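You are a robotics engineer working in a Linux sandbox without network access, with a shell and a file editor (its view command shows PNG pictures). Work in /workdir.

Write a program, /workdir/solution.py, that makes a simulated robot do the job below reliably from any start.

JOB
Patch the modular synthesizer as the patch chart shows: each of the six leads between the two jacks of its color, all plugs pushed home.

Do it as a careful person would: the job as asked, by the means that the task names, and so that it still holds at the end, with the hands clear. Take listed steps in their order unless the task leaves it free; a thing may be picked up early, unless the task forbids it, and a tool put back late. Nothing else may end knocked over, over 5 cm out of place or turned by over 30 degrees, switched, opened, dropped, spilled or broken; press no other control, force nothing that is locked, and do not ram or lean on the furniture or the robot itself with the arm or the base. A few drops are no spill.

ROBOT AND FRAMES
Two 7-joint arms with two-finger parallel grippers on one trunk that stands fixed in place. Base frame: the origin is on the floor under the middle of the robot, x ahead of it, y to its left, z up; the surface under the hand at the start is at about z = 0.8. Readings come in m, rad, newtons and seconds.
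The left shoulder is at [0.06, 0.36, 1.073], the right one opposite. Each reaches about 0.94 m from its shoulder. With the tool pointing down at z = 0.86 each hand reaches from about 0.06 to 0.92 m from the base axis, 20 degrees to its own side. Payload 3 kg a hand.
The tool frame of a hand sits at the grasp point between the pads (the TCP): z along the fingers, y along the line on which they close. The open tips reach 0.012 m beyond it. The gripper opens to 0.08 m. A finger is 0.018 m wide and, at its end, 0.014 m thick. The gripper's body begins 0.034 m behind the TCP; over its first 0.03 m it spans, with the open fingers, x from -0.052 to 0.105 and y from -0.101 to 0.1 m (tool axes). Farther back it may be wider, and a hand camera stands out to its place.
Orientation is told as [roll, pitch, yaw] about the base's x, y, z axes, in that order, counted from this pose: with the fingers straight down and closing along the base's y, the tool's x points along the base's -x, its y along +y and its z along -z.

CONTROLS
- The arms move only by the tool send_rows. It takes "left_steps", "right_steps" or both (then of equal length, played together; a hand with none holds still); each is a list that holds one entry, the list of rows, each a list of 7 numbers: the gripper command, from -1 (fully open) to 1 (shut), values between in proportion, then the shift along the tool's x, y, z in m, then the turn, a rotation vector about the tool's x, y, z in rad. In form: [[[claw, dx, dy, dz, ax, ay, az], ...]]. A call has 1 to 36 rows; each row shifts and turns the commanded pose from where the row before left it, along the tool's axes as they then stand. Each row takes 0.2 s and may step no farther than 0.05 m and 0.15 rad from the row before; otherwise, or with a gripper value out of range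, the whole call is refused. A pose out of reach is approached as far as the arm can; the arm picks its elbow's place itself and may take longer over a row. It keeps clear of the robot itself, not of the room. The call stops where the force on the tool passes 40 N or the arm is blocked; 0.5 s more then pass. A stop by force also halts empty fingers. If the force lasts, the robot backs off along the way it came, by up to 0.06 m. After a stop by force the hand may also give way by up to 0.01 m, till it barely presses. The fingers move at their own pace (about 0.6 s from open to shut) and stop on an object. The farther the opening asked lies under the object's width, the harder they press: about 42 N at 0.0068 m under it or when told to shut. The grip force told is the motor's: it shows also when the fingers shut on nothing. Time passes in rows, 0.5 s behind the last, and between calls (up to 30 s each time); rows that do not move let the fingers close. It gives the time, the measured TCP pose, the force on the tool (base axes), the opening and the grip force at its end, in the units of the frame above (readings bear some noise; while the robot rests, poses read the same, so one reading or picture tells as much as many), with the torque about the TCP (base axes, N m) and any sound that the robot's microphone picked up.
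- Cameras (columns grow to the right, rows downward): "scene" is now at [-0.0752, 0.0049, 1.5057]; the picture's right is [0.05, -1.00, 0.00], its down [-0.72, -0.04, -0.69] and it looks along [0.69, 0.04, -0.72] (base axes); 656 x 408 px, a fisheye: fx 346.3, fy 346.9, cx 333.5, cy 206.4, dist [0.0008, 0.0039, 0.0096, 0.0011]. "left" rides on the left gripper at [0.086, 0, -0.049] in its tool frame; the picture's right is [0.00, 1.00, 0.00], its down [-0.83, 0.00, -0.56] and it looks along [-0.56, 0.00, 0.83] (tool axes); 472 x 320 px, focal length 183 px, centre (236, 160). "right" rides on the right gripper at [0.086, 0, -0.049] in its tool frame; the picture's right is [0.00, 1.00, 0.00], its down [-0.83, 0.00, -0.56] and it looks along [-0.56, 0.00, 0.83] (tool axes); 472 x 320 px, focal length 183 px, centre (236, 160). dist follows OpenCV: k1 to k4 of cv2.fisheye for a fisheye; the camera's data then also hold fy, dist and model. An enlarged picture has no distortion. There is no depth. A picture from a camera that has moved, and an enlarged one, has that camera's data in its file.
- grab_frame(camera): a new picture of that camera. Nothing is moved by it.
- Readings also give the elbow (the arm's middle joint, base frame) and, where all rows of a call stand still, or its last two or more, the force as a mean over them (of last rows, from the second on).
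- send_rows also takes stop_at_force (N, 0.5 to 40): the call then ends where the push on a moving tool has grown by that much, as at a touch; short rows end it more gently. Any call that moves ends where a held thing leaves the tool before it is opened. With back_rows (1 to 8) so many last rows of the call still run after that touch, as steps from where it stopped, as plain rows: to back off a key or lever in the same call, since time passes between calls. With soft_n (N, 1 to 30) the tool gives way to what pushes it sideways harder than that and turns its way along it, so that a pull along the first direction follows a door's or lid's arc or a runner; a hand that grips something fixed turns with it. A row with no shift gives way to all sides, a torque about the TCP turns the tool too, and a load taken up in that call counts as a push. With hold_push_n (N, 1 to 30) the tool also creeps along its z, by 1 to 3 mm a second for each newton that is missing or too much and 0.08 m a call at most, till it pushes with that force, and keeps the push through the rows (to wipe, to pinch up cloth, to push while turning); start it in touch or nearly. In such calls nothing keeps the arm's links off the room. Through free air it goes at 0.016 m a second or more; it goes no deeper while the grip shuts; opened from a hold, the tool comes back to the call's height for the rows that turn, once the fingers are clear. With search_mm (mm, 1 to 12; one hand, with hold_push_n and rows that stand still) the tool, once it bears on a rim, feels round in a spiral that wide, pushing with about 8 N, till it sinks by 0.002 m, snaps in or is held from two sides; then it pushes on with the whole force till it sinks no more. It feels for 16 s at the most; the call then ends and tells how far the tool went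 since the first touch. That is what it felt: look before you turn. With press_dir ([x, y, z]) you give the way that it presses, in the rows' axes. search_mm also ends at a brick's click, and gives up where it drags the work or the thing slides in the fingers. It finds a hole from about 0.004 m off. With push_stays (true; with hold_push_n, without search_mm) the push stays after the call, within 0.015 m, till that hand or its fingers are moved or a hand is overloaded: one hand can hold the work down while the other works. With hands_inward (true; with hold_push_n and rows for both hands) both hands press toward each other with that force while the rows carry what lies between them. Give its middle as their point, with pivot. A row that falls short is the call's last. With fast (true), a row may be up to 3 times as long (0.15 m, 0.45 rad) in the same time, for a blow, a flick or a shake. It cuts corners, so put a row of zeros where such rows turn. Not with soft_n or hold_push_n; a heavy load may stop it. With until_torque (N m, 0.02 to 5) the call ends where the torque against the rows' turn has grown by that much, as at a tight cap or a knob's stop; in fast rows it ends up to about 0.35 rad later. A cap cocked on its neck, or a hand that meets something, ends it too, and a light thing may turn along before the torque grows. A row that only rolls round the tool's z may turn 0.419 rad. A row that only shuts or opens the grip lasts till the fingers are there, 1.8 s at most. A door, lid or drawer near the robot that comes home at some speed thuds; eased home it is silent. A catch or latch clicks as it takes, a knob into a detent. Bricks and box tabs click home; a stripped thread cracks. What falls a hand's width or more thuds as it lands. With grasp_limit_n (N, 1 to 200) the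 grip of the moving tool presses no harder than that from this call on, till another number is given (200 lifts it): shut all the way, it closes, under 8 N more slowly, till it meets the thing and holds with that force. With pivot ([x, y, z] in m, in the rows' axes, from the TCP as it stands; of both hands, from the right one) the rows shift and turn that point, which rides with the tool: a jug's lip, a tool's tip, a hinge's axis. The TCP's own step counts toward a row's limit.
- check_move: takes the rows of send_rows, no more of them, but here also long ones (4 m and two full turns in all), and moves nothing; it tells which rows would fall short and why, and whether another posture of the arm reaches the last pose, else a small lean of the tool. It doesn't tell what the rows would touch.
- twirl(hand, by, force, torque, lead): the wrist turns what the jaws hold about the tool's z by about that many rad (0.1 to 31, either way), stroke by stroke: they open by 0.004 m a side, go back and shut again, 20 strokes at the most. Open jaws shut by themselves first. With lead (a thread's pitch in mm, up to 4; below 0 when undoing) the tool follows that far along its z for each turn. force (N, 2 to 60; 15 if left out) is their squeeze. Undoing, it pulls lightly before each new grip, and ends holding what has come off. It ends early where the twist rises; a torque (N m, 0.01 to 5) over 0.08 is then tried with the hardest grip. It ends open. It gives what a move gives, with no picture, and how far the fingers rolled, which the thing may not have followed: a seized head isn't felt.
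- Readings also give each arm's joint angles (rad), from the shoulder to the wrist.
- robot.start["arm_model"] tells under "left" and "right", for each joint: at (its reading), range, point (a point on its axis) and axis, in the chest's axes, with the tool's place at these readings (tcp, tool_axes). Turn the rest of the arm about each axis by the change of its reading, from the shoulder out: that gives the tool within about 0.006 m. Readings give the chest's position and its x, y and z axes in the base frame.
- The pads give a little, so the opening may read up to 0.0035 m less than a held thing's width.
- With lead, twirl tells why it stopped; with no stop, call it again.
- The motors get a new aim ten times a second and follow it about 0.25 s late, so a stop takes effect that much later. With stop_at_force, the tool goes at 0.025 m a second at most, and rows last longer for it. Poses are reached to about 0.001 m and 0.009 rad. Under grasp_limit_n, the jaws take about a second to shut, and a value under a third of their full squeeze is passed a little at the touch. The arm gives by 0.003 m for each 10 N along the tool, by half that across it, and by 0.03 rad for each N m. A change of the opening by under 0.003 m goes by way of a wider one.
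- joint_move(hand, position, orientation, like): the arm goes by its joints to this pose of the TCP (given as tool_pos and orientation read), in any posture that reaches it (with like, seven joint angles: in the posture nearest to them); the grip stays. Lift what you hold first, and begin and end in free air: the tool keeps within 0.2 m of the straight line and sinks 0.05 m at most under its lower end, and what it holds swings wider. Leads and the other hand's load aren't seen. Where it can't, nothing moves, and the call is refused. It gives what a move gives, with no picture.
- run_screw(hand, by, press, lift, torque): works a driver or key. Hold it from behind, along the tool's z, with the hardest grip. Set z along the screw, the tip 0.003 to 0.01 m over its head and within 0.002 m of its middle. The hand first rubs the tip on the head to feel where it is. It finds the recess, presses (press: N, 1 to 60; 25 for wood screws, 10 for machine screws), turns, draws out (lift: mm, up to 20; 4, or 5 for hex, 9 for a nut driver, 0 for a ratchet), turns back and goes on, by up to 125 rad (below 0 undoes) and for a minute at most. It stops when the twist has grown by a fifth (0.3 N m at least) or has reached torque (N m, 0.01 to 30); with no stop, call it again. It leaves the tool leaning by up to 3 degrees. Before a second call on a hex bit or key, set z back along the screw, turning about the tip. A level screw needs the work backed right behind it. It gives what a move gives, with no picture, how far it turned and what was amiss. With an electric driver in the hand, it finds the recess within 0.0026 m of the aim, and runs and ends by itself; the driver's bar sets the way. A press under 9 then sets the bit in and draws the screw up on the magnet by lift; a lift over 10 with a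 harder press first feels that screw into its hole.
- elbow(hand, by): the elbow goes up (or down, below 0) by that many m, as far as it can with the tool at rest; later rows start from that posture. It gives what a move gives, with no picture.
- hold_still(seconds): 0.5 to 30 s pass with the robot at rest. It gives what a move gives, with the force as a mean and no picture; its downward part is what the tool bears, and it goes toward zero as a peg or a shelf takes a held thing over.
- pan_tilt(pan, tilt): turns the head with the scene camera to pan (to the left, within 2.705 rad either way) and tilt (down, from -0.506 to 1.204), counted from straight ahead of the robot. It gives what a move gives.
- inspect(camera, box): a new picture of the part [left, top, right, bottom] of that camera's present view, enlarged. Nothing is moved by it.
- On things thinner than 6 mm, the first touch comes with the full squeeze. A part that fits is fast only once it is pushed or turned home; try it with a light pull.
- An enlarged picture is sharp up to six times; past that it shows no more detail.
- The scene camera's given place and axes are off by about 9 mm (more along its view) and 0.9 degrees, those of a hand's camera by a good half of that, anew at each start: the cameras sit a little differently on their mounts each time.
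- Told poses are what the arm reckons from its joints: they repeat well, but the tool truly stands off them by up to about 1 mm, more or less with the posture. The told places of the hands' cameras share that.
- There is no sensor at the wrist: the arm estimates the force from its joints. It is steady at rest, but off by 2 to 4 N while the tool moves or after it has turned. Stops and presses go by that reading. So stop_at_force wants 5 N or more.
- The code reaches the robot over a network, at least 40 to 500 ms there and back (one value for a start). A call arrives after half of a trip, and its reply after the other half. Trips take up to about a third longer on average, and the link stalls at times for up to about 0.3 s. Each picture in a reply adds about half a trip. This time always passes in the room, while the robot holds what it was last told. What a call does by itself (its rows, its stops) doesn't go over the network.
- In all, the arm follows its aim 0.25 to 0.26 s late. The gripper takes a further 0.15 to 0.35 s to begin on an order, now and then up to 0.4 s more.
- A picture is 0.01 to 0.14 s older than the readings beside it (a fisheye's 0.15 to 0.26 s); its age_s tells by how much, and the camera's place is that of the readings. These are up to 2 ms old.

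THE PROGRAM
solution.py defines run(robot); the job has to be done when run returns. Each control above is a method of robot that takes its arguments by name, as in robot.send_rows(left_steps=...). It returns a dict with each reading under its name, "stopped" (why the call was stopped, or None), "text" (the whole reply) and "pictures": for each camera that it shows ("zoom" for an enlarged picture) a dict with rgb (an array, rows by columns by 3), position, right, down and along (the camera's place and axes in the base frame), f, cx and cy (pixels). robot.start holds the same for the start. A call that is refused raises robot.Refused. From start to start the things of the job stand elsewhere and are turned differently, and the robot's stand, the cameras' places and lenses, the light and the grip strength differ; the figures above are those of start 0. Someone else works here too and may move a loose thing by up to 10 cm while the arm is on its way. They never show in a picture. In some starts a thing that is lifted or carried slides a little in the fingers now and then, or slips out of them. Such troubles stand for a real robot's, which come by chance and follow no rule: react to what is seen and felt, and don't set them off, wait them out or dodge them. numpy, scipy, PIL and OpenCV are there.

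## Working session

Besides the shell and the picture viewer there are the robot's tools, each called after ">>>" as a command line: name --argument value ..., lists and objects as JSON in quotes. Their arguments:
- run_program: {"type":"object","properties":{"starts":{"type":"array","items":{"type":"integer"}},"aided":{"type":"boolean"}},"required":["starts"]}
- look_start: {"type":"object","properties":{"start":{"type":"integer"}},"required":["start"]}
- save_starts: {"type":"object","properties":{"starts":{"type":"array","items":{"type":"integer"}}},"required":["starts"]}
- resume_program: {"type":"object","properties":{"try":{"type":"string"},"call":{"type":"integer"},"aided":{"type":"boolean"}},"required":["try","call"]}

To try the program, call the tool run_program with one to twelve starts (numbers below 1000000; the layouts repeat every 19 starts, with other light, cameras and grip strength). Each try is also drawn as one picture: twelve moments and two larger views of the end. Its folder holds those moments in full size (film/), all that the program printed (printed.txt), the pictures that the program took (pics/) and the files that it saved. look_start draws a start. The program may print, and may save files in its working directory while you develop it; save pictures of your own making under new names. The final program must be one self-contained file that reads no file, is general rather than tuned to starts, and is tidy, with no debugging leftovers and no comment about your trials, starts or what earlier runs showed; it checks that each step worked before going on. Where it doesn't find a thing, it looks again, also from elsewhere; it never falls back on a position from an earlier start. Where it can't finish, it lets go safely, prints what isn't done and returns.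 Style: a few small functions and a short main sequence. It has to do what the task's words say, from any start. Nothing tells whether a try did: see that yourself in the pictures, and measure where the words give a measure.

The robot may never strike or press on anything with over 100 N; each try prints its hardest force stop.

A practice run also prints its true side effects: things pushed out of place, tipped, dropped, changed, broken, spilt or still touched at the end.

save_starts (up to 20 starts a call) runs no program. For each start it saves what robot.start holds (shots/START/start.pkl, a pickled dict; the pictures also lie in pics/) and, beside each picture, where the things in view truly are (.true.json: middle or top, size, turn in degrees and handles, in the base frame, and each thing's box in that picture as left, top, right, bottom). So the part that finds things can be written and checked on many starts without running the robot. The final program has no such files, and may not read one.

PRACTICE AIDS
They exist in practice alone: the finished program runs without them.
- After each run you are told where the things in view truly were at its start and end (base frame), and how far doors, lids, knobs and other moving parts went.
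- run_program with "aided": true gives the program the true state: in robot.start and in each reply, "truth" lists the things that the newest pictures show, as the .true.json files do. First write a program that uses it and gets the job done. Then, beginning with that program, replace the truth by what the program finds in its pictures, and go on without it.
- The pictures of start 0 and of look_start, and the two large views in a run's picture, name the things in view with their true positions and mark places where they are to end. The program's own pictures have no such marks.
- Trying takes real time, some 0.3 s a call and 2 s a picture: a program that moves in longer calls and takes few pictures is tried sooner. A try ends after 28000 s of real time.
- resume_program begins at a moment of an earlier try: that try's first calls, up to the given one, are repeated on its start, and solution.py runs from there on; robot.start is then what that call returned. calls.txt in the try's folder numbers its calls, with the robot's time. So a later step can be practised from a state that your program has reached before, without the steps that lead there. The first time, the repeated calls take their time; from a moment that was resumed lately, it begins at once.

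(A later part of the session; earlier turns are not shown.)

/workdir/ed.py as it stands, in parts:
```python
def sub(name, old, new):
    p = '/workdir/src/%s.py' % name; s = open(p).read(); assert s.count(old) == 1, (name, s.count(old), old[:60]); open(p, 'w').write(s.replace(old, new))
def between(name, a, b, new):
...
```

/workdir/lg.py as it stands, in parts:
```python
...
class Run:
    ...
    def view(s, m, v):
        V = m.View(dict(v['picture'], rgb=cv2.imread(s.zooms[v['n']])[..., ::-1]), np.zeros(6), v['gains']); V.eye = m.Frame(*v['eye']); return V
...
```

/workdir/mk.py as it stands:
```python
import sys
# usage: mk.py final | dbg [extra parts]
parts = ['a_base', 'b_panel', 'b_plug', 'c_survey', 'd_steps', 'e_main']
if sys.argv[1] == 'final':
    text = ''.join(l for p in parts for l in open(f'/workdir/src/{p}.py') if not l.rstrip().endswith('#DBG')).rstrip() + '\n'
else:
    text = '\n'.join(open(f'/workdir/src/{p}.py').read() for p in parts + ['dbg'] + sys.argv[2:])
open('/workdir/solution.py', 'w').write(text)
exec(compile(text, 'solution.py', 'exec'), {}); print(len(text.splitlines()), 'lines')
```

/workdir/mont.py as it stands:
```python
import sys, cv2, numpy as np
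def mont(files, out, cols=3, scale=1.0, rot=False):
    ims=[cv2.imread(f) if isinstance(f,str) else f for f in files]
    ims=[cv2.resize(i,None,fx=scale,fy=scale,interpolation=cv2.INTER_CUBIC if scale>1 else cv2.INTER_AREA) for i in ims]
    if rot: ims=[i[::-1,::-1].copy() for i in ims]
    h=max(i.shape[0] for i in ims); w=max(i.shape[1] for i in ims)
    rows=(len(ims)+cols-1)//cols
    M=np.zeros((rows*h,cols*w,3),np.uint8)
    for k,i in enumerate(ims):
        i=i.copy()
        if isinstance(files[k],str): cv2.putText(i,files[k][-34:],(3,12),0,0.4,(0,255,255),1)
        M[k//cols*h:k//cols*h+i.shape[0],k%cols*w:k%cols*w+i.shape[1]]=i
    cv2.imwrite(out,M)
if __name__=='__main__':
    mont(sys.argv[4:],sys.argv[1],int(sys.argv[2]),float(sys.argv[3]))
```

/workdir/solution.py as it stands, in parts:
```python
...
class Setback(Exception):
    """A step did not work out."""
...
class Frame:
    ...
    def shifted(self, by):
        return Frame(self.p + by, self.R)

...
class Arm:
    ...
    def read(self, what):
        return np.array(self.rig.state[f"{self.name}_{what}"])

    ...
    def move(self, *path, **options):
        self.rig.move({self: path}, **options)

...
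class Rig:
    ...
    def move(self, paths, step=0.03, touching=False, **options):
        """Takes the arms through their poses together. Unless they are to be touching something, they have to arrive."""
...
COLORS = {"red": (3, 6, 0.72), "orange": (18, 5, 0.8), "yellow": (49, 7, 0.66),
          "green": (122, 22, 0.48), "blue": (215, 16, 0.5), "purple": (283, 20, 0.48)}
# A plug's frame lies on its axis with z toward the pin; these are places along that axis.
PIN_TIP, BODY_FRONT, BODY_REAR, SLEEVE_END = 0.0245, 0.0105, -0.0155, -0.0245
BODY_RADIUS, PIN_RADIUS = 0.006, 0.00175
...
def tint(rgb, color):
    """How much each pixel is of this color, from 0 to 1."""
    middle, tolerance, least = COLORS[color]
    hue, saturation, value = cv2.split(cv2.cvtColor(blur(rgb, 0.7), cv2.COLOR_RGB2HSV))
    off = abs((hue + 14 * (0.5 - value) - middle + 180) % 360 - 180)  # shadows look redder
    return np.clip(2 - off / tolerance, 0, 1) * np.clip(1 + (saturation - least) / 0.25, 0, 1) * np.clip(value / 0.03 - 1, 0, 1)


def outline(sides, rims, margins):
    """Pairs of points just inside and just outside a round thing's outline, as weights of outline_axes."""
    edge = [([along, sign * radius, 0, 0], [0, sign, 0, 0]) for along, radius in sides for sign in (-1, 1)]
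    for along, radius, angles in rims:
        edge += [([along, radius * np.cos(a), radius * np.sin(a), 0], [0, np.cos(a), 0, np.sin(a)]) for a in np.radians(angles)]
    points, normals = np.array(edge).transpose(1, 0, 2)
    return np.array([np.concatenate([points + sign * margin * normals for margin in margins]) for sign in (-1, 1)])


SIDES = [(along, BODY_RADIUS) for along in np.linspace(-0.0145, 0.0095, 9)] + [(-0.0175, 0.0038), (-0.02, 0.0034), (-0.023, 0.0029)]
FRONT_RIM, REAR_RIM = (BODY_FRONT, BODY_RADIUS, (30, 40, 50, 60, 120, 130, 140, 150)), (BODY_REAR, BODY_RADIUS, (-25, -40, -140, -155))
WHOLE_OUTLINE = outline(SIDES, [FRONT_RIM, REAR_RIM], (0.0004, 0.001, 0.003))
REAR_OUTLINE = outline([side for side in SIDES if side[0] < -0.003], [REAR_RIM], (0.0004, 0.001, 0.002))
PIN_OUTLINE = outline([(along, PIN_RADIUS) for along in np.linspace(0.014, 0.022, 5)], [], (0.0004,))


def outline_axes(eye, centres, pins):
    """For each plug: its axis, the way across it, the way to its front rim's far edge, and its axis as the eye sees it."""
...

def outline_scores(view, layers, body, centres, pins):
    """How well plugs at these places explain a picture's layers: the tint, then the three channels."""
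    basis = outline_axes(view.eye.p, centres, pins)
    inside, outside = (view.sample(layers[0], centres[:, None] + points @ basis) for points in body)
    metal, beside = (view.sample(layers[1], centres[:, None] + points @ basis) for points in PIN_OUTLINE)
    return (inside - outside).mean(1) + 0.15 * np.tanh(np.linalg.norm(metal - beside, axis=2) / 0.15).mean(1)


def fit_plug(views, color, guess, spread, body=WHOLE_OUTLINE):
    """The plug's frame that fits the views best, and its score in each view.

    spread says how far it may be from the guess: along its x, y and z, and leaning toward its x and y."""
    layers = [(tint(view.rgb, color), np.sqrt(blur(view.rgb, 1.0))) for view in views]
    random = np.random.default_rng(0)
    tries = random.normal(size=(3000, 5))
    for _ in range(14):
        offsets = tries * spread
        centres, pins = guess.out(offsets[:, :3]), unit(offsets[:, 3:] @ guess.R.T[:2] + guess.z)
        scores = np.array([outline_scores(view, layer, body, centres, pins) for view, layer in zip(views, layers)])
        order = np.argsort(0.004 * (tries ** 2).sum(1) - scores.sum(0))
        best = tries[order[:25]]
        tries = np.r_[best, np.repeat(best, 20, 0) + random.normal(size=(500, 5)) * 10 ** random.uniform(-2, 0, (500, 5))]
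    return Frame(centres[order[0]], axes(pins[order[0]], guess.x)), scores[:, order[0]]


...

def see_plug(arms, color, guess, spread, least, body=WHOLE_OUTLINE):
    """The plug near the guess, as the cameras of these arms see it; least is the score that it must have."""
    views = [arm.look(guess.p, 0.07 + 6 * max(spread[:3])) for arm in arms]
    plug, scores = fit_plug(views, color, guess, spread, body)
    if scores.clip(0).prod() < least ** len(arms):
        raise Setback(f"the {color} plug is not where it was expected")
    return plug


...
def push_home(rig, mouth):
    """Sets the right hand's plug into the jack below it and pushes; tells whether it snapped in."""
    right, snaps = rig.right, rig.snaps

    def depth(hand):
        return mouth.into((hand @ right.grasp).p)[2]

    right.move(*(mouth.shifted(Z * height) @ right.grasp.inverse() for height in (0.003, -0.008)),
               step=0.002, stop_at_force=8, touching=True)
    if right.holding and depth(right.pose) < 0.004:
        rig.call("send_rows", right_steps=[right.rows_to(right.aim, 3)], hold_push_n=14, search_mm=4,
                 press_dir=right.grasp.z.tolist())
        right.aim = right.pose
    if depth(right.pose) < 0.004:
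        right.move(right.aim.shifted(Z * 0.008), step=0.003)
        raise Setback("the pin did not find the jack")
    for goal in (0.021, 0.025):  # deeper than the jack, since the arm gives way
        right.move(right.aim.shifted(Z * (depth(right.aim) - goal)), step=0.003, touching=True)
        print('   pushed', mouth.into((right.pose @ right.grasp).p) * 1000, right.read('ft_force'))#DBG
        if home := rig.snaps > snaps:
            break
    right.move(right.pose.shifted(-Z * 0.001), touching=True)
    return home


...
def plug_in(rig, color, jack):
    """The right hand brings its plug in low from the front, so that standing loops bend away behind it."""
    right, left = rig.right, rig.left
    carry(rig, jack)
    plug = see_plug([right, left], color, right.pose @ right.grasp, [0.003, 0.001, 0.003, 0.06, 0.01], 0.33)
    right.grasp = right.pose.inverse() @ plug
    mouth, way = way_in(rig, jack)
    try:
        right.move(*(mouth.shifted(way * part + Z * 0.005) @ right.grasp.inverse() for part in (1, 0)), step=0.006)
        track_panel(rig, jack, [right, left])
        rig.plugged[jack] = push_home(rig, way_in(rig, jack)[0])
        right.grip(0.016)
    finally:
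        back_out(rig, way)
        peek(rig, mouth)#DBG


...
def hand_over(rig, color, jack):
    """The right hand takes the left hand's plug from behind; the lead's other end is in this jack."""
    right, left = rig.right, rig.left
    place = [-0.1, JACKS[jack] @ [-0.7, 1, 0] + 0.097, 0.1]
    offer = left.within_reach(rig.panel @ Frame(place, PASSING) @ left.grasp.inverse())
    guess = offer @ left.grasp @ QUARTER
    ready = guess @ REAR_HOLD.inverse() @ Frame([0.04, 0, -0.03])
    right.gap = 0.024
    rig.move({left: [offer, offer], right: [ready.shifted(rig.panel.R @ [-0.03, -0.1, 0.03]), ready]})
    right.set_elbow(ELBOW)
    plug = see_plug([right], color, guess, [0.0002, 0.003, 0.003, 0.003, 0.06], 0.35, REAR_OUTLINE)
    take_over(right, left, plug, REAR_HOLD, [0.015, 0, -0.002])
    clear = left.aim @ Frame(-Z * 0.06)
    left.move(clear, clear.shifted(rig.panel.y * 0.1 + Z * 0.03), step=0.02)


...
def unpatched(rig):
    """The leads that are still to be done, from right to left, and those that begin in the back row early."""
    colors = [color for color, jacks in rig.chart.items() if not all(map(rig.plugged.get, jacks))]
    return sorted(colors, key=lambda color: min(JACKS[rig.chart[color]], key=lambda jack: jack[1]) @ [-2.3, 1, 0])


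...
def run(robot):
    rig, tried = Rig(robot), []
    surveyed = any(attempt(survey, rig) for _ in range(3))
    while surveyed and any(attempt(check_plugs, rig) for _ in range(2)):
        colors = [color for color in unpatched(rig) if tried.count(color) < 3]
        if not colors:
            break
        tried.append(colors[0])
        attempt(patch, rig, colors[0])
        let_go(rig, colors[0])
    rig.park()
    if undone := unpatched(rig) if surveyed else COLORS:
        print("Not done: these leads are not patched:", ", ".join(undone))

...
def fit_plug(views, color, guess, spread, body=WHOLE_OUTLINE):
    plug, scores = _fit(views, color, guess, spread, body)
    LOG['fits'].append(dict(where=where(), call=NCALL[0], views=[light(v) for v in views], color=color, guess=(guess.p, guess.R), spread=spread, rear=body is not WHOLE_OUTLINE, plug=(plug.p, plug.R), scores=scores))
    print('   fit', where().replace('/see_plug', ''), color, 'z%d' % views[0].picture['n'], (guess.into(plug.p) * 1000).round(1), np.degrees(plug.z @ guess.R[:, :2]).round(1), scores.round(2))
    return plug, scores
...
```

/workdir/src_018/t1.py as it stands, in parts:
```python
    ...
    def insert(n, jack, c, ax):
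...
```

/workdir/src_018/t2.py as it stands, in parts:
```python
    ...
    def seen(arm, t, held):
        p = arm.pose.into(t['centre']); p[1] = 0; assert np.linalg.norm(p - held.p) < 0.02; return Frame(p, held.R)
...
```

```bash
cd /workdir && cp -r src src_023 && cat ed.py && cat > /tmp/e1.py <<'E'
import sys; sys.path.insert(0,'/workdir')
def sub(f, a, b):
    p=f'/workdir/src/{f}.py'; t=open(p).read(); assert t.count(a)==1,(f,a,t.count(a)); open(p,'w').write(t.replace(a,b))
sub('b_plug','''    return np.clip(2 - off / tolerance, 0, 1) * np.clip(1 + (saturation - least) / 0.25, 0, 1) * np.clip(value / 0.03 - 1, 0, 1)
''','''    return np.clip([2 - off / tolerance, 1 + (saturation - least) / 0.25, value / 0.03 - 1], 0, 1).prod(0)
''')
sub('b_plug','''        edge += [([along, radius * np.cos(a), radius * np.sin(a), 0], [0, np.cos(a), 0, np.sin(a)]) for a in np.radians(angles)]
''','''        for cos, sin in zip(np.cos(np.radians(angles)), np.sin(np.radians(angles))):
            edge.append(([along, radius * cos, radius * sin, 0], [0, cos, 0, sin]))
''')
sub('b_plug','''SIDES = [(along, BODY_RADIUS) for along in np.linspace(-0.0145, 0.0095, 9)] + [(-0.0175, 0.0038), (-0.02, 0.0034), (-0.023, 0.0029)]
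FRONT_RIM, REAR_RIM = (BODY_FRONT, BODY_RADIUS, (30, 40, 50, 60, 120, 130, 140, 150)), (BODY_REAR, BODY_RADIUS, (-25, -40, -140, -155))
WHOLE_OUTLINE = outline(SIDES, [FRONT_RIM, REAR_RIM], (0.0004, 0.001, 0.003))
REAR_OUTLINE = outline([side for side in SIDES if side[0] < -0.003], [REAR_RIM], (0.0004, 0.001, 0.002))
PIN_OUTLINE = outline([(along, PIN_RADIUS) for along in np.linspace(0.014, 0.022, 5)], [], (0.0004,))
''','''SLEEVE = [(-0.0175, 0.0038), (-0.02, 0.0034), (-0.023, 0.0029)]
SIDES = [(along, BODY_RADIUS) for along in np.linspace(-0.0145, 0.0095, 9)] + SLEEVE
FRONT_RIM = BODY_FRONT, BODY_RADIUS, (30, 40, 50, 60, 120, 130, 140, 150)
REAR_RIM = BODY_REAR, BODY_RADIUS, (-25, -40, -140, -155)
PIN_OUTLINE = outline([(along, PIN_RADIUS) for along in np.linspace(0.014, 0.022, 5)], [], (0.0004,))
# A shape is what is seen of a plug: its outline, and how much its pin counts beside that.
FREE_PLUG = outline(SIDES, [FRONT_RIM, REAR_RIM], (0.0004, 0.001, 0.003)), 0.15
OFFERED_PLUG = outline([side for side in SIDES if side[0] < -0.003], [REAR_RIM], (0.0004, 0.001, 0.002)), 0.15
HELD_PLUG = FREE_PLUG[0], 0.4
''')
sub('b_plug','''def outline_scores(view, layers, body, centres, pins):''','''def outline_scores(view, layers, shape, centres, pins):''')
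sub('b_plug','''    basis = outline_axes(view.eye.p, centres, pins)
''','''    (body, pin_weight), basis = shape, outline_axes(view.eye.p, centres, pins)
''')
sub('b_plug','''+ 0.15 * np.tanh''','''+ pin_weight * np.tanh''')
sub('b_plug','''spread, body=WHOLE_OUTLINE):''','''spread, shape=FREE_PLUG):''')
sub('b_plug','''outline_scores(view, layer, body, centres''','''outline_scores(view, layer, shape, centres''')
sub('b_plug','''        tries = np.r_[best, np.repeat(best, 20, 0) + random.normal(size=(500, 5)) * 10 ** random.uniform(-2, 0, (500, 5))]
''','''        changes = random.normal(size=(500, 5)) * 10 ** random.uniform(-2, 0, (500, 5))
        tries = np.r_[best, np.repeat(best, 20, 0) + changes]
''')
sub('c_survey','''least, body=WHOLE_OUTLINE):''','''least, shape=FREE_PLUG):''')
sub('c_survey','''fit_plug(views, color, guess, spread, body)''','''fit_plug(views, color, guess, spread, shape)''')
sub('d_steps','''    plug = see_plug([right, left], color, right.pose @ right.grasp, [0.003, 0.001, 0.003, 0.06, 0.01], 0.33)
''','''    plug = see_plug([right, left], color, right.pose @ right.grasp, [0.003, 0.001, 0.003, 0.06, 0.01], 0.47, HELD_PLUG)
''')
sub('d_steps','0.35, REAR_OUTLINE)','0.35, OFFERED_PLUG)')
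sub('d_steps','''        right.aim = right.pose
    if depth(right.pose) < 0.004:
        right.move(right.aim.shifted(Z * 0.008), step=0.003)
        raise Setback("the pin did not find the jack")
''','''        right.aim = right.pose
        if depth(right.pose) < 0.008:
            right.move(right.aim.shifted(Z * 0.01), step=0.003)
            raise Setback("the pin did not find the jack")
    if not right.holding:
        raise Setback("the plug has slipped out of the hand")
''')
sub('dbg','''spread, body=WHOLE_OUTLINE):''','''spread, body=FREE_PLUG):''')
sub('dbg','''rear=body is not WHOLE_OUTLINE''','''rear=body is OFFERED_PLUG''')
E
python /tmp/e1.py; python mk.py final; awk 'length>120{print FILENAME": "FNR": "length": "$0}' solution.py; python -m pyflakes solution.py; python - <<'E'
import re,ast,collections
t=open('/workdir/solution.py').read(); tr=ast.parse(t)
names=[n.name for n in ast.walk(tr) if isinstance(n,(ast.FunctionDef,ast.ClassDef))]+[x.id for n in tr.body if isinstance(n,ast.Assign) for x in ast.walk(n.targets[0]) if isinstance(x,ast.Name)]
print([n for n in names if len(re.findall(r'\b'+n+r'\b',t))<2])
print(sorted([(n.end_lineno-n.lineno+1,n.name) for n in ast.walk(tr) if isinstance(n,ast.FunctionDef)])[-10:])
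for f in ast.walk(tr):
    if isinstance(f,ast.FunctionDef):
        st={x.id for x in ast.walk(f) if isinstance(x,ast.Name) and isinstance(x.ctx,ast.Store)}|{a.arg for a in f.args.args}; ld={x.id for x in ast.walk(f) if isinstance(x,ast.Name) and isinstance(x.ctx,ast.Load)}
        if st-ld-{'_'}: print(f.name,st-ld)
E
```

```text
def sub(name, old, new):
    p = '/workdir/src/%s.py' % name; s = open(p).read(); assert s.count(old) == 1, (name, s.count(old), old[:60]); open(p, 'w').write(s.replace(old, new))
def between(name, a, b, new):
    p = '/workdir/src/%s.py' % name; s = open(p).read(); assert s.count(a) == 1, (name, s.count(a), a); i = s.index(a); j = s.index(b, i + 1) if b else len(s); open(p, 'w').write(s[:i] + new + s[j:])
961 lines
solution.py: 197: 121:         """Takes the arms through their poses together. Unless they are to be touching something, they have to arrive."""
solution.py: 383: 123:     """For each plug: its axis, the way across it, the way to its front rim's far edge, and its axis as the eye sees it."""
solution.py: 425: 121:     return sum(weight * part / part.sum() for weight, part in ((0.7, body), (0.3, cable), (-1.0, beside), (-1.0, ahead)))
['run', '__matmul__', 'SLEEVE_END']
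[(16, 'fit_plug'), (16, 'read_chart'), (16, 'sight_jacks'), (17, 'pick_up'), (18, 'advance'), (19, 'catch'), (19, 'move'), (20, 'check_plugs'), (20, 'find_bent_end'), (24, 'push_home')]
python3.13: No module named pyflakes
```

```bash
cd /workdir && cat > /tmp/e2.py <<'E'
import sys; sys.path.insert(0,'/workdir')
from ed import *
sub('a_base','''Takes the arms through their poses together. Unless they are to be touching something, they have to arrive.''','''Takes the arms through their poses together. Unless they are touching something, they have to arrive.''')
sub('b_plug','''For each plug: its axis, the way across it, the way to its front rim's far edge, and its axis as the eye sees it.''','''For each plug: its axis, the way across it, the way to its front rim's far edge, and its axis as seen.''')
sub('b_plug','''((0.7, body), (0.3, cable), (-1.0, beside), (-1.0, ahead))''','''((0.7, body), (0.3, cable), (-1, beside), (-1, ahead))''')
sub('b_plug','''PIN_TIP, BODY_FRONT, BODY_REAR, SLEEVE_END = 0.0245, 0.0105, -0.0155, -0.0245''','''PIN_TIP, BODY_FRONT, BODY_REAR = 0.0245, 0.0105, -0.0155''')
sub('d_steps','''    if right.holding and depth(right.pose) < 0.004:
''','''    if not right.holding:
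        raise Setback("the plug has slipped out of the hand")
    if depth(right.pose) < 0.004:
''')
sub('d_steps','''            raise Setback("the pin did not find the jack")
    if not right.holding:
        raise Setback("the plug has slipped out of the hand")
''','''            raise Setback("the pin did not find the jack")
''')
sub('e_main','''    if undone := unpatched(rig) if surveyed else COLORS:
''','''    undone = unpatched(rig) if surveyed else list(COLORS)
    if undone:
''')
E
python /tmp/e2.py; python mk.py final; awk 'length>120' solution.py; grep -n "DBG\|print(" solution.py; timeout 500 python my/fake.py 0.62 -0.2 2>&1 | tail -5; python mk.py final; md5sum solution.py
```

```text
962 lines
245:def panel_print(points):
254:JACK_MARKS = [(jack, blur(panel_print(jack + grid(0.0075, 0.0075, FINE)), 2.2)) for jack in JACKS]
277:    pattern, found = detail(blur(panel_print(grid(0.09, 0.13, 0.0005)), 2)[::4, ::4])[:67], []
944:        print(f"Setback: {setback}.")
962:        print("Not done: these leads are not patched:", ", ".join(undone))
962 lines
fbb81b524c0162bc205e8d0c6ae28201  solution.py
```

>>> run_program --starts '[200,201,202,203,204,205,206,207,208,209,210,211]'

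```text
start 200: the program ran to its end; ended at 853 s after 540 calls; force stops 0; side effects: none; picture: runs/024_start200/film.png
truly, at the start (base frame, m): green patch lead middle [0.607, 0.146, 0.803]; green plug middle [0.609, 0.285, 0.806], turned 177.0 degrees; green plug middle [0.596, 0.007, 0.806], turned 177.0 degrees; orange patch lead middle [0.651, 0.117, 0.803]; orange plug middle [0.646, 0.257, 0.806], turned -180.0 degrees; orange plug middle [0.647, -0.022, 0.806], turned -180.0 degrees; red patch lead middle [0.682, 0.164, 0.803]; red plug middle [0.674, 0.303, 0.806], turned -179.0 degrees; red plug middle [0.68, 0.024, 0.806], turned -179.0 degrees; purple patch lead middle [0.715, 0.129, 0.803]; purple plug middle [0.71, 0.268, 0.806], turned -180.0 degrees; purple plug middle [0.71, -0.01, 0.806], turned 180.0 degrees; yellow patch lead middle [0.751, 0.125, 0.803]; yellow plug middle [0.749, 0.265, 0.806], turned 179.0 degrees; yellow plug middle [0.742, -0.014, 0.806], turned 179.0 degrees; blue patch lead middle [0.782, 0.113, 0.803]
truly, at the end (base frame, m): green patch lead middle [0.64, -0.257, 0.911]; green plug middle [0.639, -0.214, 0.851], turned 177.0 degrees; green plug middle [0.598, -0.25, 0.851], turned -177.0 degrees; orange patch lead middle [0.635, -0.368, 0.91]; orange plug middle [0.635, -0.325, 0.851], turned 177.0 degrees; orange plug middle [0.593, -0.361, 0.851], turned -176.0 degrees; red patch lead middle [0.619, -0.188, 0.926]; red plug middle [0.643, -0.141, 0.851], turned 137.0 degrees; red plug middle [0.599, -0.213, 0.851], turned -176.0 degrees; purple patch lead middle [0.643, -0.324, 0.911]; purple plug middle [0.596, -0.287, 0.851], turned 178.0 degrees; purple plug middle [0.633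, -0.362, 0.851], turned -177.0 degrees; yellow patch lead middle [0.649, -0.162, 0.913]; yellow plug middle [0.602, -0.139, 0.851], turned 176.0 degrees; yellow plug middle [0.641, -0.178, 0.851], turned -174.0 degrees; blue patch lead middle [0.622, -0.333, 0.918]
Setback: the pin did not find the jack.

start 201: the program ran to its end; ended at 766 s after 528 calls; force stops 0; side effects: none; picture: runs/024_start201/film.png
truly, at the start (base frame, m): green patch lead middle [0.599, 0.004, 0.803]; green plug middle [0.597, 0.143, 0.806], turned 179.0 degrees; green plug middle [0.59, -0.136, 0.806], turned 179.0 degrees; orange patch lead middle [0.631, 0.012, 0.803]; orange plug middle [0.628, 0.151, 0.806], turned 179.0 degrees; orange plug middle [0.624, -0.128, 0.806], turned 179.0 degrees; red patch lead middle [0.665, 0.025, 0.803]; red plug middle [0.662, 0.164, 0.806], turned 179.0 degrees; red plug middle [0.657, -0.115, 0.806], turned 179.0 degrees; purple patch lead middle [0.707, -0.006, 0.803]; purple plug middle [0.703, 0.133, 0.806], turned 180.0 degrees; purple plug middle [0.702, -0.146, 0.806], turned 180.0 degrees; yellow patch lead middle [0.754, 0.044, 0.803]; yellow plug middle [0.752, 0.183, 0.806], turned 179.0 degrees; yellow plug middle [0.746, -0.096, 0.806], turned 179.0 degrees; blue patch lead middle [0.803, 0.066, 0.803]
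truly, at the end (base frame, m): green patch lead middle [0.641, -0.335, 0.908]; green plug middle [0.637, -0.291, 0.851], turned 179.0 degrees; green plug middle [0.598, -0.329, 0.851], turned -170.0 degrees; orange patch lead middle [0.643, -0.445, 0.91]; orange plug middle [0.64, -0.402, 0.851], turned 179.0 degrees; orange plug middle [0.6, -0.44, 0.851], turned -172.0 degrees; red patch lead middle [0.615, -0.264, 0.926]; red plug middle [0.635, -0.217, 0.851], turned 140.0 degrees; red plug middle [0.597, -0.292, 0.851], turned -170.0 degrees; purple patch lead middle [0.646, -0.402, 0.913]; purple plug middle [0.598, -0.366, 0.851], turned -178.0 degrees; purple plug middle [0.641, -0.439, 0.851], turned -175.0 degrees; yellow patch lead middle [0.641, -0.243, 0.917]; yellow plug middle [0.595, -0.218, 0.851], turned -179.0 degrees; yellow plug middle [0.636, -0.254, 0.851], turned -172.0 degrees; blue patch lead middle [0.624, -0.405, 0.923]

start 202: the program ran to its end; ended at 807 s after 521 calls; force stops 0; side effects: none; picture: runs/024_start202/film.png
truly, at the start (base frame, m): green patch lead middle [0.546, 0.153, 0.803]; green plug middle [0.546, 0.293, 0.806], turned 178.0 degrees; green plug middle [0.536, 0.014, 0.806], turned 178.0 degrees; orange patch lead middle [0.585, 0.12, 0.803]; orange plug middle [0.58, 0.26, 0.806], turned -180.0 degrees; orange plug middle [0.58, -0.019, 0.806], turned -180.0 degrees; red patch lead middle [0.622, 0.115, 0.803]; red plug middle [0.618, 0.254, 0.806], turned 179.0 degrees; red plug middle [0.615, -0.025, 0.806], turned 179.0 degrees; purple patch lead middle [0.666, 0.143, 0.803]; purple plug middle [0.663, 0.283, 0.806], turned 179.0 degrees; purple plug middle [0.658,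 0.004, 0.806], turned 179.0 degrees; yellow patch lead middle [0.7, 0.161, 0.803]; yellow plug middle [0.697, 0.3, 0.806], turned 179.0 degrees; yellow plug middle [0.694, 0.021, 0.806], turned 179.0 degrees; blue patch lead middle [0.743, 0.133, 0.803]
truly, at the end (base frame, m): green patch lead middle [0.6, -0.241, 0.909]; green plug middle [0.597, -0.199, 0.851], turned -179.0 degrees; green plug middle [0.557, -0.236, 0.851], turned -178.0 degrees; orange patch lead middle [0.601, -0.352, 0.911]; orange plug middle [0.598, -0.31, 0.851], turned -179.0 degrees; orange plug middle [0.558, -0.348, 0.851], turned -180.0 degrees; red patch lead middle [0.575, -0.171, 0.927]; red plug middle [0.596, -0.125, 0.851], turned 143.0 degrees; red plug middle [0.556, -0.2, 0.851], turned -179.0 degrees; purple patch lead middle [0.605, -0.309, 0.911]; purple plug middle [0.557, -0.273, 0.851], turned -178.0 degrees; purple plug middle [0.598, -0.347, 0.851], turned -174.0 degrees; yellow patch lead middle [0.601, -0.151, 0.917]; yellow plug middle [0.555, -0.126, 0.851], turned -175.0 degrees; yellow plug middle [0.596, -0.162, 0.851], turned 180.0 degrees; blue patch lead middle [0.583, -0.312, 0.923]

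start 203: the program ran to its end; ended at 789 s after 520 calls; force stops 0; side effects: none; picture: runs/024_start203/film.png
truly, at the start (base frame, m): green patch lead middle [0.537, 0.001, 0.803]; green plug middle [0.535, 0.14, 0.806], turned 179.0 degrees; green plug middle [0.529, -0.139, 0.806], turned 179.0 degrees; orange patch lead middle [0.575, 0.02, 0.803]; orange plug middle [0.575, 0.16, 0.806], turned 178.0 degrees; orange plug middle [0.565, -0.119, 0.806], turned 178.0 degrees; red patch lead middle [0.62, 0.05, 0.803]; red plug middle [0.622, 0.189, 0.806], turned 177.0 degrees; red plug middle [0.608, -0.089, 0.806], turned 177.0 degrees; purple patch lead middle [0.665, 0.044, 0.803]; purple plug middle [0.658, 0.184, 0.806], turned -180.0 degrees; purple plug middle [0.661, -0.095, 0.806], turned -180.0 degrees; yellow patch lead middle [0.698, 0.036, 0.803]; yellow plug middle [0.696, 0.175, 0.806], turned 179.0 degrees; yellow plug middle [0.69, -0.103, 0.806], turned 179.0 degrees; blue patch lead middle [0.739, 0.047, 0.803]
truly, at the end (base frame, m): green patch lead middle [0.602, -0.338, 0.911]; green plug middle [0.594, -0.297, 0.851], turned -173.0 degrees; green plug middle [0.559, -0.339, 0.851], turned -166.0 degrees; orange patch lead middle [0.614, -0.449, 0.912]; orange plug middle [0.607, -0.407, 0.851], turned -173.0 degrees; orange plug middle [0.572, -0.449, 0.851], turned -168.0 degrees; red patch lead middle [0.57, -0.272, 0.927]; red plug middle [0.585, -0.224, 0.851], turned 147.0 degrees; red plug middle [0.554, -0.302, 0.851], turned -165.0 degrees; purple patch lead middle [0.614, -0.406, 0.913]; purple plug middle [0.563, -0.375, 0.851], turned -171.0 degrees; purple plug middle [0.612, -0.444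, 0.851], turned -168.0 degrees; yellow patch lead middle [0.593, -0.25, 0.918]; yellow plug middle [0.545, -0.229, 0.851], turned -172.0 degrees; yellow plug middle [0.59, -0.26, 0.851], turned -167.0 degrees; blue patch lead middle [0.594, -0.414, 0.921]

start 204: the program ran to its end; ended at 740 s after 514 calls; force stops 0; side effects: none; picture: runs/024_start204/film.png
truly, at the start (base frame, m): green patch lead middle [0.64, 0.016, 0.803]; green plug middle [0.635, 0.155, 0.806], turned -180.0 degrees; green plug middle [0.635, -0.124, 0.806], turned -180.0 degrees; orange patch lead middle [0.686, 0.03, 0.803]; orange plug middle [0.668, 0.168, 0.806], turned -175.0 degrees; orange plug middle [0.693, -0.11, 0.806], turned -175.0 degrees; red patch lead middle [0.718, 0.043, 0.803]; red plug middle [0.7, 0.182, 0.806], turned -175.0 degrees; red plug middle [0.726, -0.096, 0.806], turned -175.0 degrees; purple patch lead middle [0.765, 0.041, 0.803]; purple plug middle [0.762, 0.18, 0.806], turned 179.0 degrees; purple plug middle [0.758, -0.099, 0.806], turned 179.0 degrees; yellow patch lead middle [0.798, 0.027, 0.803]; yellow plug middle [0.792, 0.166, 0.806], turned -179.0 degrees; yellow plug middle [0.795, -0.113, 0.806], turned -179.0 degrees; blue patch lead middle [0.846, 0.058, 0.803]
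truly, at the end (base frame, m): green patch lead middle [0.69, -0.319, 0.914]; green plug middle [0.69, -0.278, 0.851], turned 179.0 degrees; green plug middle [0.649, -0.314, 0.851], turned -178.0 degrees; orange patch lead middle [0.687, -0.43, 0.914]; orange plug middle [0.687, -0.389, 0.851], turned -179.0 degrees; orange plug middle [0.646, -0.425, 0.851], turned 179.0 degrees; red patch lead middle [0.669, -0.25, 0.926]; red plug middle [0.692, -0.204, 0.851], turned 143.0 degrees; red plug middle [0.65, -0.277, 0.851], turned 179.0 degrees; purple patch lead middle [0.693, -0.389, 0.915]; purple plug middle [0.648, -0.351, 0.851], turned -175.0 degrees; purple plug middle [0.686, -0.426, 0.851], turned 178.0 degrees; yellow patch lead middle [0.698, -0.229, 0.916]; yellow plug middle [0.652, -0.203, 0.851], turned -177.0 degrees; yellow plug middle [0.691, -0.241, 0.851], turned 177.0 degrees; blue patch lead middle [0.669, -0.39, 0.924]

start 205: the program ran to its end; ended at 751 s after 520 calls; force stops 0; side effects: none; picture: runs/024_start205/film.png
truly, at the start (base frame, m): green patch lead middle [0.546, 0.117, 0.803]; green plug middle [0.553, 0.256, 0.806], turned 175.0 degrees; green plug middle [0.528, -0.022, 0.806], turned 175.0 degrees; orange patch lead middle [0.593, 0.113, 0.803]; orange plug middle [0.584, 0.252, 0.806], turned -178.0 degrees; orange plug middle [0.592, -0.027, 0.806], turned -178.0 degrees; red patch lead middle [0.631, 0.08, 0.803]; red plug middle [0.63, 0.22, 0.806], turned 178.0 degrees; red plug middle [0.622, -0.059, 0.806], turned 178.0 degrees; purple patch lead middle [0.671, 0.07, 0.803]; purple plug middle [0.664, 0.21, 0.806], turned -179.0 degrees; purple plug middle [0.668, -0.069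, 0.806], turned -179.0 degrees; yellow patch lead middle [0.701, 0.085, 0.803]; yellow plug middle [0.696, 0.224, 0.806], turned 180.0 degrees; yellow plug middle [0.696, -0.055, 0.806], turned 180.0 degrees; blue patch lead middle [0.763, 0.106, 0.803]
truly, at the end (base frame, m): green patch lead middle [0.599, -0.269, 0.91]; green plug middle [0.599, -0.227, 0.851], turned 176.0 degrees; green plug middle [0.557, -0.262, 0.851], turned -179.0 degrees; orange patch lead middle [0.592, -0.381, 0.91]; orange plug middle [0.592, -0.338, 0.851], turned 180.0 degrees; orange plug middle [0.55, -0.372, 0.851], turned 173.0 degrees; red patch lead middle [0.579, -0.198, 0.927]; red plug middle [0.603, -0.153, 0.851], turned 139.0 degrees; red plug middle [0.559, -0.225, 0.851], turned -179.0 degrees; purple patch lead middle [0.6, -0.337, 0.911]; purple plug middle [0.554, -0.298, 0.851], turned 178.0 degrees; purple plug middle [0.59, -0.375, 0.851], turned -179.0 degrees; yellow patch lead middle [0.608, -0.179, 0.916]; yellow plug middle [0.563, -0.151, 0.851], turned 179.0 degrees; yellow plug middle [0.601, -0.19, 0.851], turned -179.0 degrees; blue patch lead middle [0.578, -0.344, 0.919]

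start 206: the program ran to its end; ended at 988 s after 518 calls; force stops 0; side effects: none; picture: runs/024_start206/film.png
truly, at the start (base frame, m): green patch lead middle [0.658, 0.064, 0.803]; green plug middle [0.653, 0.204, 0.806], turned 180.0 degrees; green plug middle [0.653, -0.075, 0.806], turned 180.0 degrees; orange patch lead middle [0.693, 0.054, 0.803]; orange plug middle [0.691, 0.194, 0.806], turned 179.0 degrees; orange plug middle [0.685, -0.085, 0.806], turned 179.0 degrees; red patch lead middle [0.729, 0.029, 0.803]; red plug middle [0.726, 0.168, 0.806], turned 179.0 degrees; red plug middle [0.722, -0.111, 0.806], turned 179.0 degrees; purple patch lead middle [0.761, 0.057, 0.803]; purple plug middle [0.758, 0.197, 0.806], turned 179.0 degrees; purple plug middle [0.754, -0.082, 0.806], turned 179.0 degrees; yellow patch lead middle [0.792, -0.013, 0.803]; yellow plug middle [0.788, 0.126, 0.806], turned 180.0 degrees; yellow plug middle [0.786, -0.153, 0.806], turned 179.0 degrees; blue patch lead middle [0.836, 0.046, 0.803]
truly, at the end (base frame, m): green patch lead middle [0.703, -0.349, 0.91]; green plug middle [0.705, -0.305, 0.851], turned 172.0 degrees; green plug middle [0.661, -0.338, 0.851], turned -179.0 degrees; orange patch lead middle [0.691, -0.459, 0.908]; orange plug middle [0.693, -0.416, 0.851], turned 172.0 degrees; orange plug middle [0.649, -0.448, 0.851], turned -179.0 degrees; red patch lead middle [0.687, -0.276, 0.927]; red plug middle [0.713, -0.232, 0.851], turned 131.0 degrees; red plug middle [0.665, -0.301, 0.851], turned -178.0 degrees; purple patch lead middle [0.703, -0.413, 0.907]; purple plug middle [0.657, -0.374, 0.851], turned 173.0 degrees; purple plug middle [0.689,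 -0.452, 0.851], turned -180.0 degrees; yellow patch lead middle [0.718, -0.258, 0.914]; yellow plug middle [0.673, -0.227, 0.851], turned 173.0 degrees; yellow plug middle [0.709, -0.269, 0.851], turned -179.0 degrees; blue patch lead middle [0.678, -0.421, 0.92]

start 207: the program ran to its end; ended at 773 s after 520 calls; force stops 0; side effects: none; picture: runs/024_start207/film.png
truly, at the start (base frame, m): green patch lead middle [0.653, 0.015, 0.803]; green plug middle [0.649, 0.155, 0.806], turned 180.0 degrees; green plug middle [0.647, -0.124, 0.806], turned 180.0 degrees; orange patch lead middle [0.69, -0.05, 0.803]; orange plug middle [0.68, 0.09, 0.806], turned -178.0 degrees; orange plug middle [0.689, -0.189, 0.806], turned -178.0 degrees; red patch lead middle [0.725, -0.03, 0.803]; red plug middle [0.715, 0.109, 0.806], turned -178.0 degrees; red plug middle [0.726, -0.17, 0.806], turned -178.0 degrees; purple patch lead middle [0.765, -0.012, 0.803]; purple plug middle [0.763, 0.127, 0.806], turned 179.0 degrees; purple plug middle [0.756, -0.152, 0.806], turned 179.0 degrees; yellow patch lead middle [0.801, -0.015, 0.803]; yellow plug middle [0.796, 0.124, 0.806], turned 180.0 degrees; yellow plug middle [0.796, -0.155, 0.806], turned 180.0 degrees; blue patch lead middle [0.837, -0.021, 0.803]
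truly, at the end (base frame, m): green patch lead middle [0.696, -0.399, 0.912]; green plug middle [0.696, -0.357, 0.851], turned 180.0 degrees; green plug middle [0.654, -0.392, 0.851], turned -180.0 degrees; orange patch lead middle [0.692, -0.511, 0.91]; orange plug middle [0.692, -0.468, 0.851], turned -178.0 degrees; orange plug middle [0.65, -0.503, 0.851], turned 177.0 degrees; red patch lead middle [0.675, -0.33, 0.926]; red plug middle [0.698, -0.283, 0.851], turned 136.0 degrees; red plug middle [0.656, -0.356, 0.851], turned -175.0 degrees; purple patch lead middle [0.701, -0.466, 0.908]; purple plug middle [0.653, -0.429, 0.851], turned 177.0 degrees; purple plug middle [0.69, -0.505, 0.851], turned -175.0 degrees; yellow patch lead middle [0.703, -0.31, 0.916]; yellow plug middle [0.658, -0.282, 0.851], turned 179.0 degrees; yellow plug middle [0.697, -0.32, 0.851], turned -177.0 degrees; blue patch lead middle [0.676, -0.474, 0.92]

start 208: the program ran to its end; ended at 754 s after 520 calls; force stops 0; side effects: none; picture: runs/024_start208/film.png
truly, at the start (base frame, m): green patch lead middle [0.596, 0.128, 0.803]; green plug middle [0.579, 0.266, 0.806], turned -175.0 degrees; green plug middle [0.602, -0.012, 0.806], turned -175.0 degrees; orange patch lead middle [0.648, 0.158, 0.803]; orange plug middle [0.644, 0.297, 0.806], turned 179.0 degrees; orange plug middle [0.64, 0.019, 0.806], turned 179.0 degrees; red patch lead middle [0.681, 0.136, 0.803]; red plug middle [0.677, 0.276, 0.806], turned 179.0 degrees; red plug middle [0.674, -0.003, 0.806], turned 179.0 degrees; purple patch lead middle [0.714, 0.124, 0.803]; purple plug middle [0.715, 0.263, 0.806], turned 177.0 degrees; purple plug middle [0.702, -0.015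, 0.806], turned 177.0 degrees; yellow patch lead middle [0.818, 0.15, 0.803]; yellow plug middle [0.814, 0.289, 0.806], turned 180.0 degrees; yellow plug middle [0.813, 0.01, 0.806], turned 180.0 degrees; blue patch lead middle [0.782, 0.134, 0.803]
truly, at the end (base frame, m): green patch lead middle [0.66, -0.24, 0.911]; green plug middle [0.657, -0.197, 0.851], turned -180.0 degrees; green plug middle [0.618, -0.234, 0.851], turned -174.0 degrees; orange patch lead middle [0.66, -0.351, 0.91]; orange plug middle [0.658, -0.308, 0.851], turned -179.0 degrees; orange plug middle [0.618, -0.345, 0.851], turned -175.0 degrees; red patch lead middle [0.635, -0.171, 0.926]; red plug middle [0.657, -0.123, 0.851], turned 138.0 degrees; red plug middle [0.617, -0.197, 0.851], turned -172.0 degrees; purple patch lead middle [0.665, -0.308, 0.913]; purple plug middle [0.618, -0.271, 0.851], turned -178.0 degrees; purple plug middle [0.658, -0.345, 0.851], turned -170.0 degrees; yellow patch lead middle [0.664, -0.148, 0.915]; yellow plug middle [0.617, -0.123, 0.851], turned 179.0 degrees; yellow plug middle [0.657, -0.16, 0.851], turned -173.0 degrees; blue patch lead middle [0.644, -0.315, 0.919]

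start 209: the program ran to its end; ended at 790 s after 520 calls; force stops 0; side effects: none; picture: runs/024_start209/film.png
truly, at the start (base frame, m): green patch lead middle [0.599, 0.134, 0.803]; green plug middle [0.587, 0.273, 0.806], turned -177.0 degrees; green plug middle [0.6, -0.006, 0.806], turned -177.0 degrees; orange patch lead middle [0.628, 0.136, 0.803]; orange plug middle [0.617, 0.275, 0.806], turned -177.0 degrees; orange plug middle [0.63, -0.003, 0.806], turned -177.0 degrees; red patch lead middle [0.664, 0.124, 0.803]; red plug middle [0.65, 0.263, 0.806], turned -176.0 degrees; red plug middle [0.667, -0.016, 0.806], turned -176.0 degrees; purple patch lead middle [0.712, 0.122, 0.803]; purple plug middle [0.705, 0.261, 0.806], turned -179.0 degrees; purple plug middle [0.709, -0.018, 0.806], turned -179.0 degrees; yellow patch lead middle [0.752, 0.129, 0.803]; yellow plug middle [0.754, 0.268, 0.806], turned 177.0 degrees; yellow plug middle [0.74, -0.01, 0.806], turned 177.0 degrees; blue patch lead middle [0.817, 0.161, 0.803]
truly, at the end (base frame, m): green patch lead middle [0.67, -0.212, 0.912]; green plug middle [0.666, -0.17, 0.851], turned -177.0 degrees; green plug middle [0.627, -0.208, 0.851], turned -174.0 degrees; orange patch lead middle [0.671, -0.323, 0.913]; orange plug middle [0.669, -0.281, 0.851], turned -178.0 degrees; orange plug middle [0.63, -0.319, 0.851], turned 179.0 degrees; red patch lead middle [0.644, -0.143, 0.927]; red plug middle [0.665, -0.096, 0.851], turned 144.0 degrees; red plug middle [0.626, -0.171, 0.851], turned -176.0 degrees; purple patch lead middle [0.675, -0.282, 0.914]; purple plug middle [0.628, -0.245, 0.851], turned -174.0 degrees; purple plug middle [0.67,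 -0.318, 0.851], turned -178.0 degrees; yellow patch lead middle [0.672, -0.12, 0.916]; yellow plug middle [0.624, -0.097, 0.851], turned -177.0 degrees; yellow plug middle [0.665, -0.133, 0.851], turned -174.0 degrees; blue patch lead middle [0.653, -0.288, 0.92]

start 210: the program ran to its end; ended at 846 s after 519 calls; force stops 0; side effects: none; picture: runs/024_start210/film.png
truly, at the start (base frame, m): green patch lead middle [0.56, 0.13, 0.803]; green plug middle [0.552, 0.27, 0.806], turned -179.0 degrees; green plug middle [0.556, -0.009, 0.806], turned -179.0 degrees; orange patch lead middle [0.597, 0.154, 0.803]; orange plug middle [0.594, 0.294, 0.806], turned 179.0 degrees; orange plug middle [0.59, 0.015, 0.806], turned 179.0 degrees; red patch lead middle [0.636, 0.115, 0.803]; red plug middle [0.631, 0.254, 0.806], turned 180.0 degrees; red plug middle [0.631, -0.025, 0.806], turned 180.0 degrees; purple patch lead middle [0.665, 0.129, 0.803]; purple plug middle [0.66, 0.268, 0.806], turned -180.0 degrees; purple plug middle [0.66, -0.01, 0.806], turned 180.0 degrees; yellow patch lead middle [0.705, 0.156, 0.803]; yellow plug middle [0.699, 0.296, 0.806], turned -180.0 degrees; yellow plug middle [0.7, 0.017, 0.806], turned -180.0 degrees; blue patch lead middle [0.738, 0.121, 0.803]
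truly, at the end (base frame, m): green patch lead middle [0.607, -0.236, 0.915]; green plug middle [0.607, -0.196, 0.851], turned -177.0 degrees; green plug middle [0.566, -0.233, 0.851], turned -179.0 degrees; orange patch lead middle [0.607, -0.349, 0.912]; orange plug middle [0.606, -0.307, 0.851], turned -180.0 degrees; orange plug middle [0.566, -0.344, 0.851], turned 179.0 degrees; red patch lead middle [0.585, -0.167, 0.927]; red plug middle [0.607, -0.122, 0.851], turned 145.0 degrees; red plug middle [0.566, -0.196, 0.851], turned -179.0 degrees; purple patch lead middle [0.612, -0.307, 0.915]; purple plug middle [0.566, -0.269, 0.851], turned -177.0 degrees; purple plug middle [0.606, -0.344, 0.851], turned -176.0 degrees; yellow patch lead middle [0.613, -0.145, 0.917]; yellow plug middle [0.567, -0.122, 0.851], turned -176.0 degrees; yellow plug middle [0.607, -0.159, 0.851], turned 179.0 degrees; blue patch lead middle [0.589, -0.307, 0.924]

start 211: the program ran to its end; ended at 817 s after 539 calls; force stops 0; side effects: none; picture: runs/024_start211/film.png
truly, at the start (base frame, m): green patch lead middle [0.555, 0.186, 0.803]; green plug middle [0.547, 0.325, 0.806], turned -179.0 degrees; green plug middle [0.553, 0.046, 0.806], turned -179.0 degrees; orange patch lead middle [0.593, 0.179, 0.803]; orange plug middle [0.588, 0.318, 0.806], turned 180.0 degrees; orange plug middle [0.588, 0.039, 0.806], turned 180.0 degrees; red patch lead middle [0.629, 0.185, 0.803]; red plug middle [0.624, 0.324, 0.806], turned 180.0 degrees; red plug middle [0.624, 0.045, 0.806], turned 180.0 degrees; purple patch lead middle [0.665, 0.179, 0.803]; purple plug middle [0.66, 0.318, 0.806], turned 180.0 degrees; purple plug middle [0.66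, 0.039, 0.806], turned 180.0 degrees; yellow patch lead middle [0.696, 0.16, 0.803]; yellow plug middle [0.694, 0.299, 0.806], turned 179.0 degrees; yellow plug middle [0.688, 0.02, 0.806], turned 179.0 degrees; blue patch lead middle [0.752, 0.22, 0.803]
truly, at the end (base frame, m): green patch lead middle [0.603, -0.177, 0.91]; green plug middle [0.605, -0.133, 0.851], turned 174.0 degrees; green plug middle [0.561, -0.167, 0.851], turned 175.0 degrees; orange patch lead middle [0.591, -0.286, 0.914]; orange plug middle [0.594, -0.244, 0.851], turned 177.0 degrees; orange plug middle [0.551, -0.277, 0.851], turned 174.0 degrees; red patch lead middle [0.585, -0.104, 0.926]; red plug middle [0.612, -0.06, 0.851], turned 137.0 degrees; red plug middle [0.565, -0.13, 0.851], turned 174.0 degrees; purple patch lead middle [0.603, -0.244, 0.912]; purple plug middle [0.558, -0.203, 0.851], turned -179.0 degrees; purple plug middle [0.591, -0.281, 0.851], turned 175.0 degrees; yellow patch lead middle [0.615, -0.084, 0.917]; yellow plug middle [0.571, -0.056, 0.851], turned 177.0 degrees; yellow plug middle [0.608, -0.097, 0.851], turned 179.0 degrees; blue patch lead middle [0.577, -0.245, 0.923]
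Setback: the pin did not find the jack.
```

```bash
cd /workdir; ls runs/024_start200 runs/024_start200/film; grep -n "search_mm" runs/024_start200/calls.txt runs/024_start211/calls.txt | cut -c1-250; sed -n 100,104p runs/024_start200/calls.txt | cut -c1-300; python - <<'E'
import glob,cv2,sys
sys.path.insert(0,'/workdir')
from mont import mont
ims=[]
for d in sorted(glob.glob('/workdir/runs/024_*')):
    z=sorted(glob.glob(d+'/pics/*zoom.png'), key=lambda f:int(f.split('/')[-1].split('_')[0]))
    im=cv2.imread(z[-1])[::-1,::-1].copy(); cv2.putText(im,d[-3:],(3,20),0,0.7,(0,255,255),2); ims.append(im)
mont(ims,'/workdir/my/a.png',4,1.0)
E
```

```text
runs/024_start200:
calls.txt
film
film.png
pics
printed.txt
solution.py

runs/024_start200/film:
00_0s.png
01_34s.png
02_65s.png
03_103s.png
04_149s.png
05_210s.png
06_264s.png
07_365s.png
08_508s.png
09_661s.png
10_735s.png
11_853s.png
100 151.6 s hold_still
101 151.8 s inspect
102 155.4 s send_rows
103 156.7 s send_rows
104 158.0 s send_rows
```

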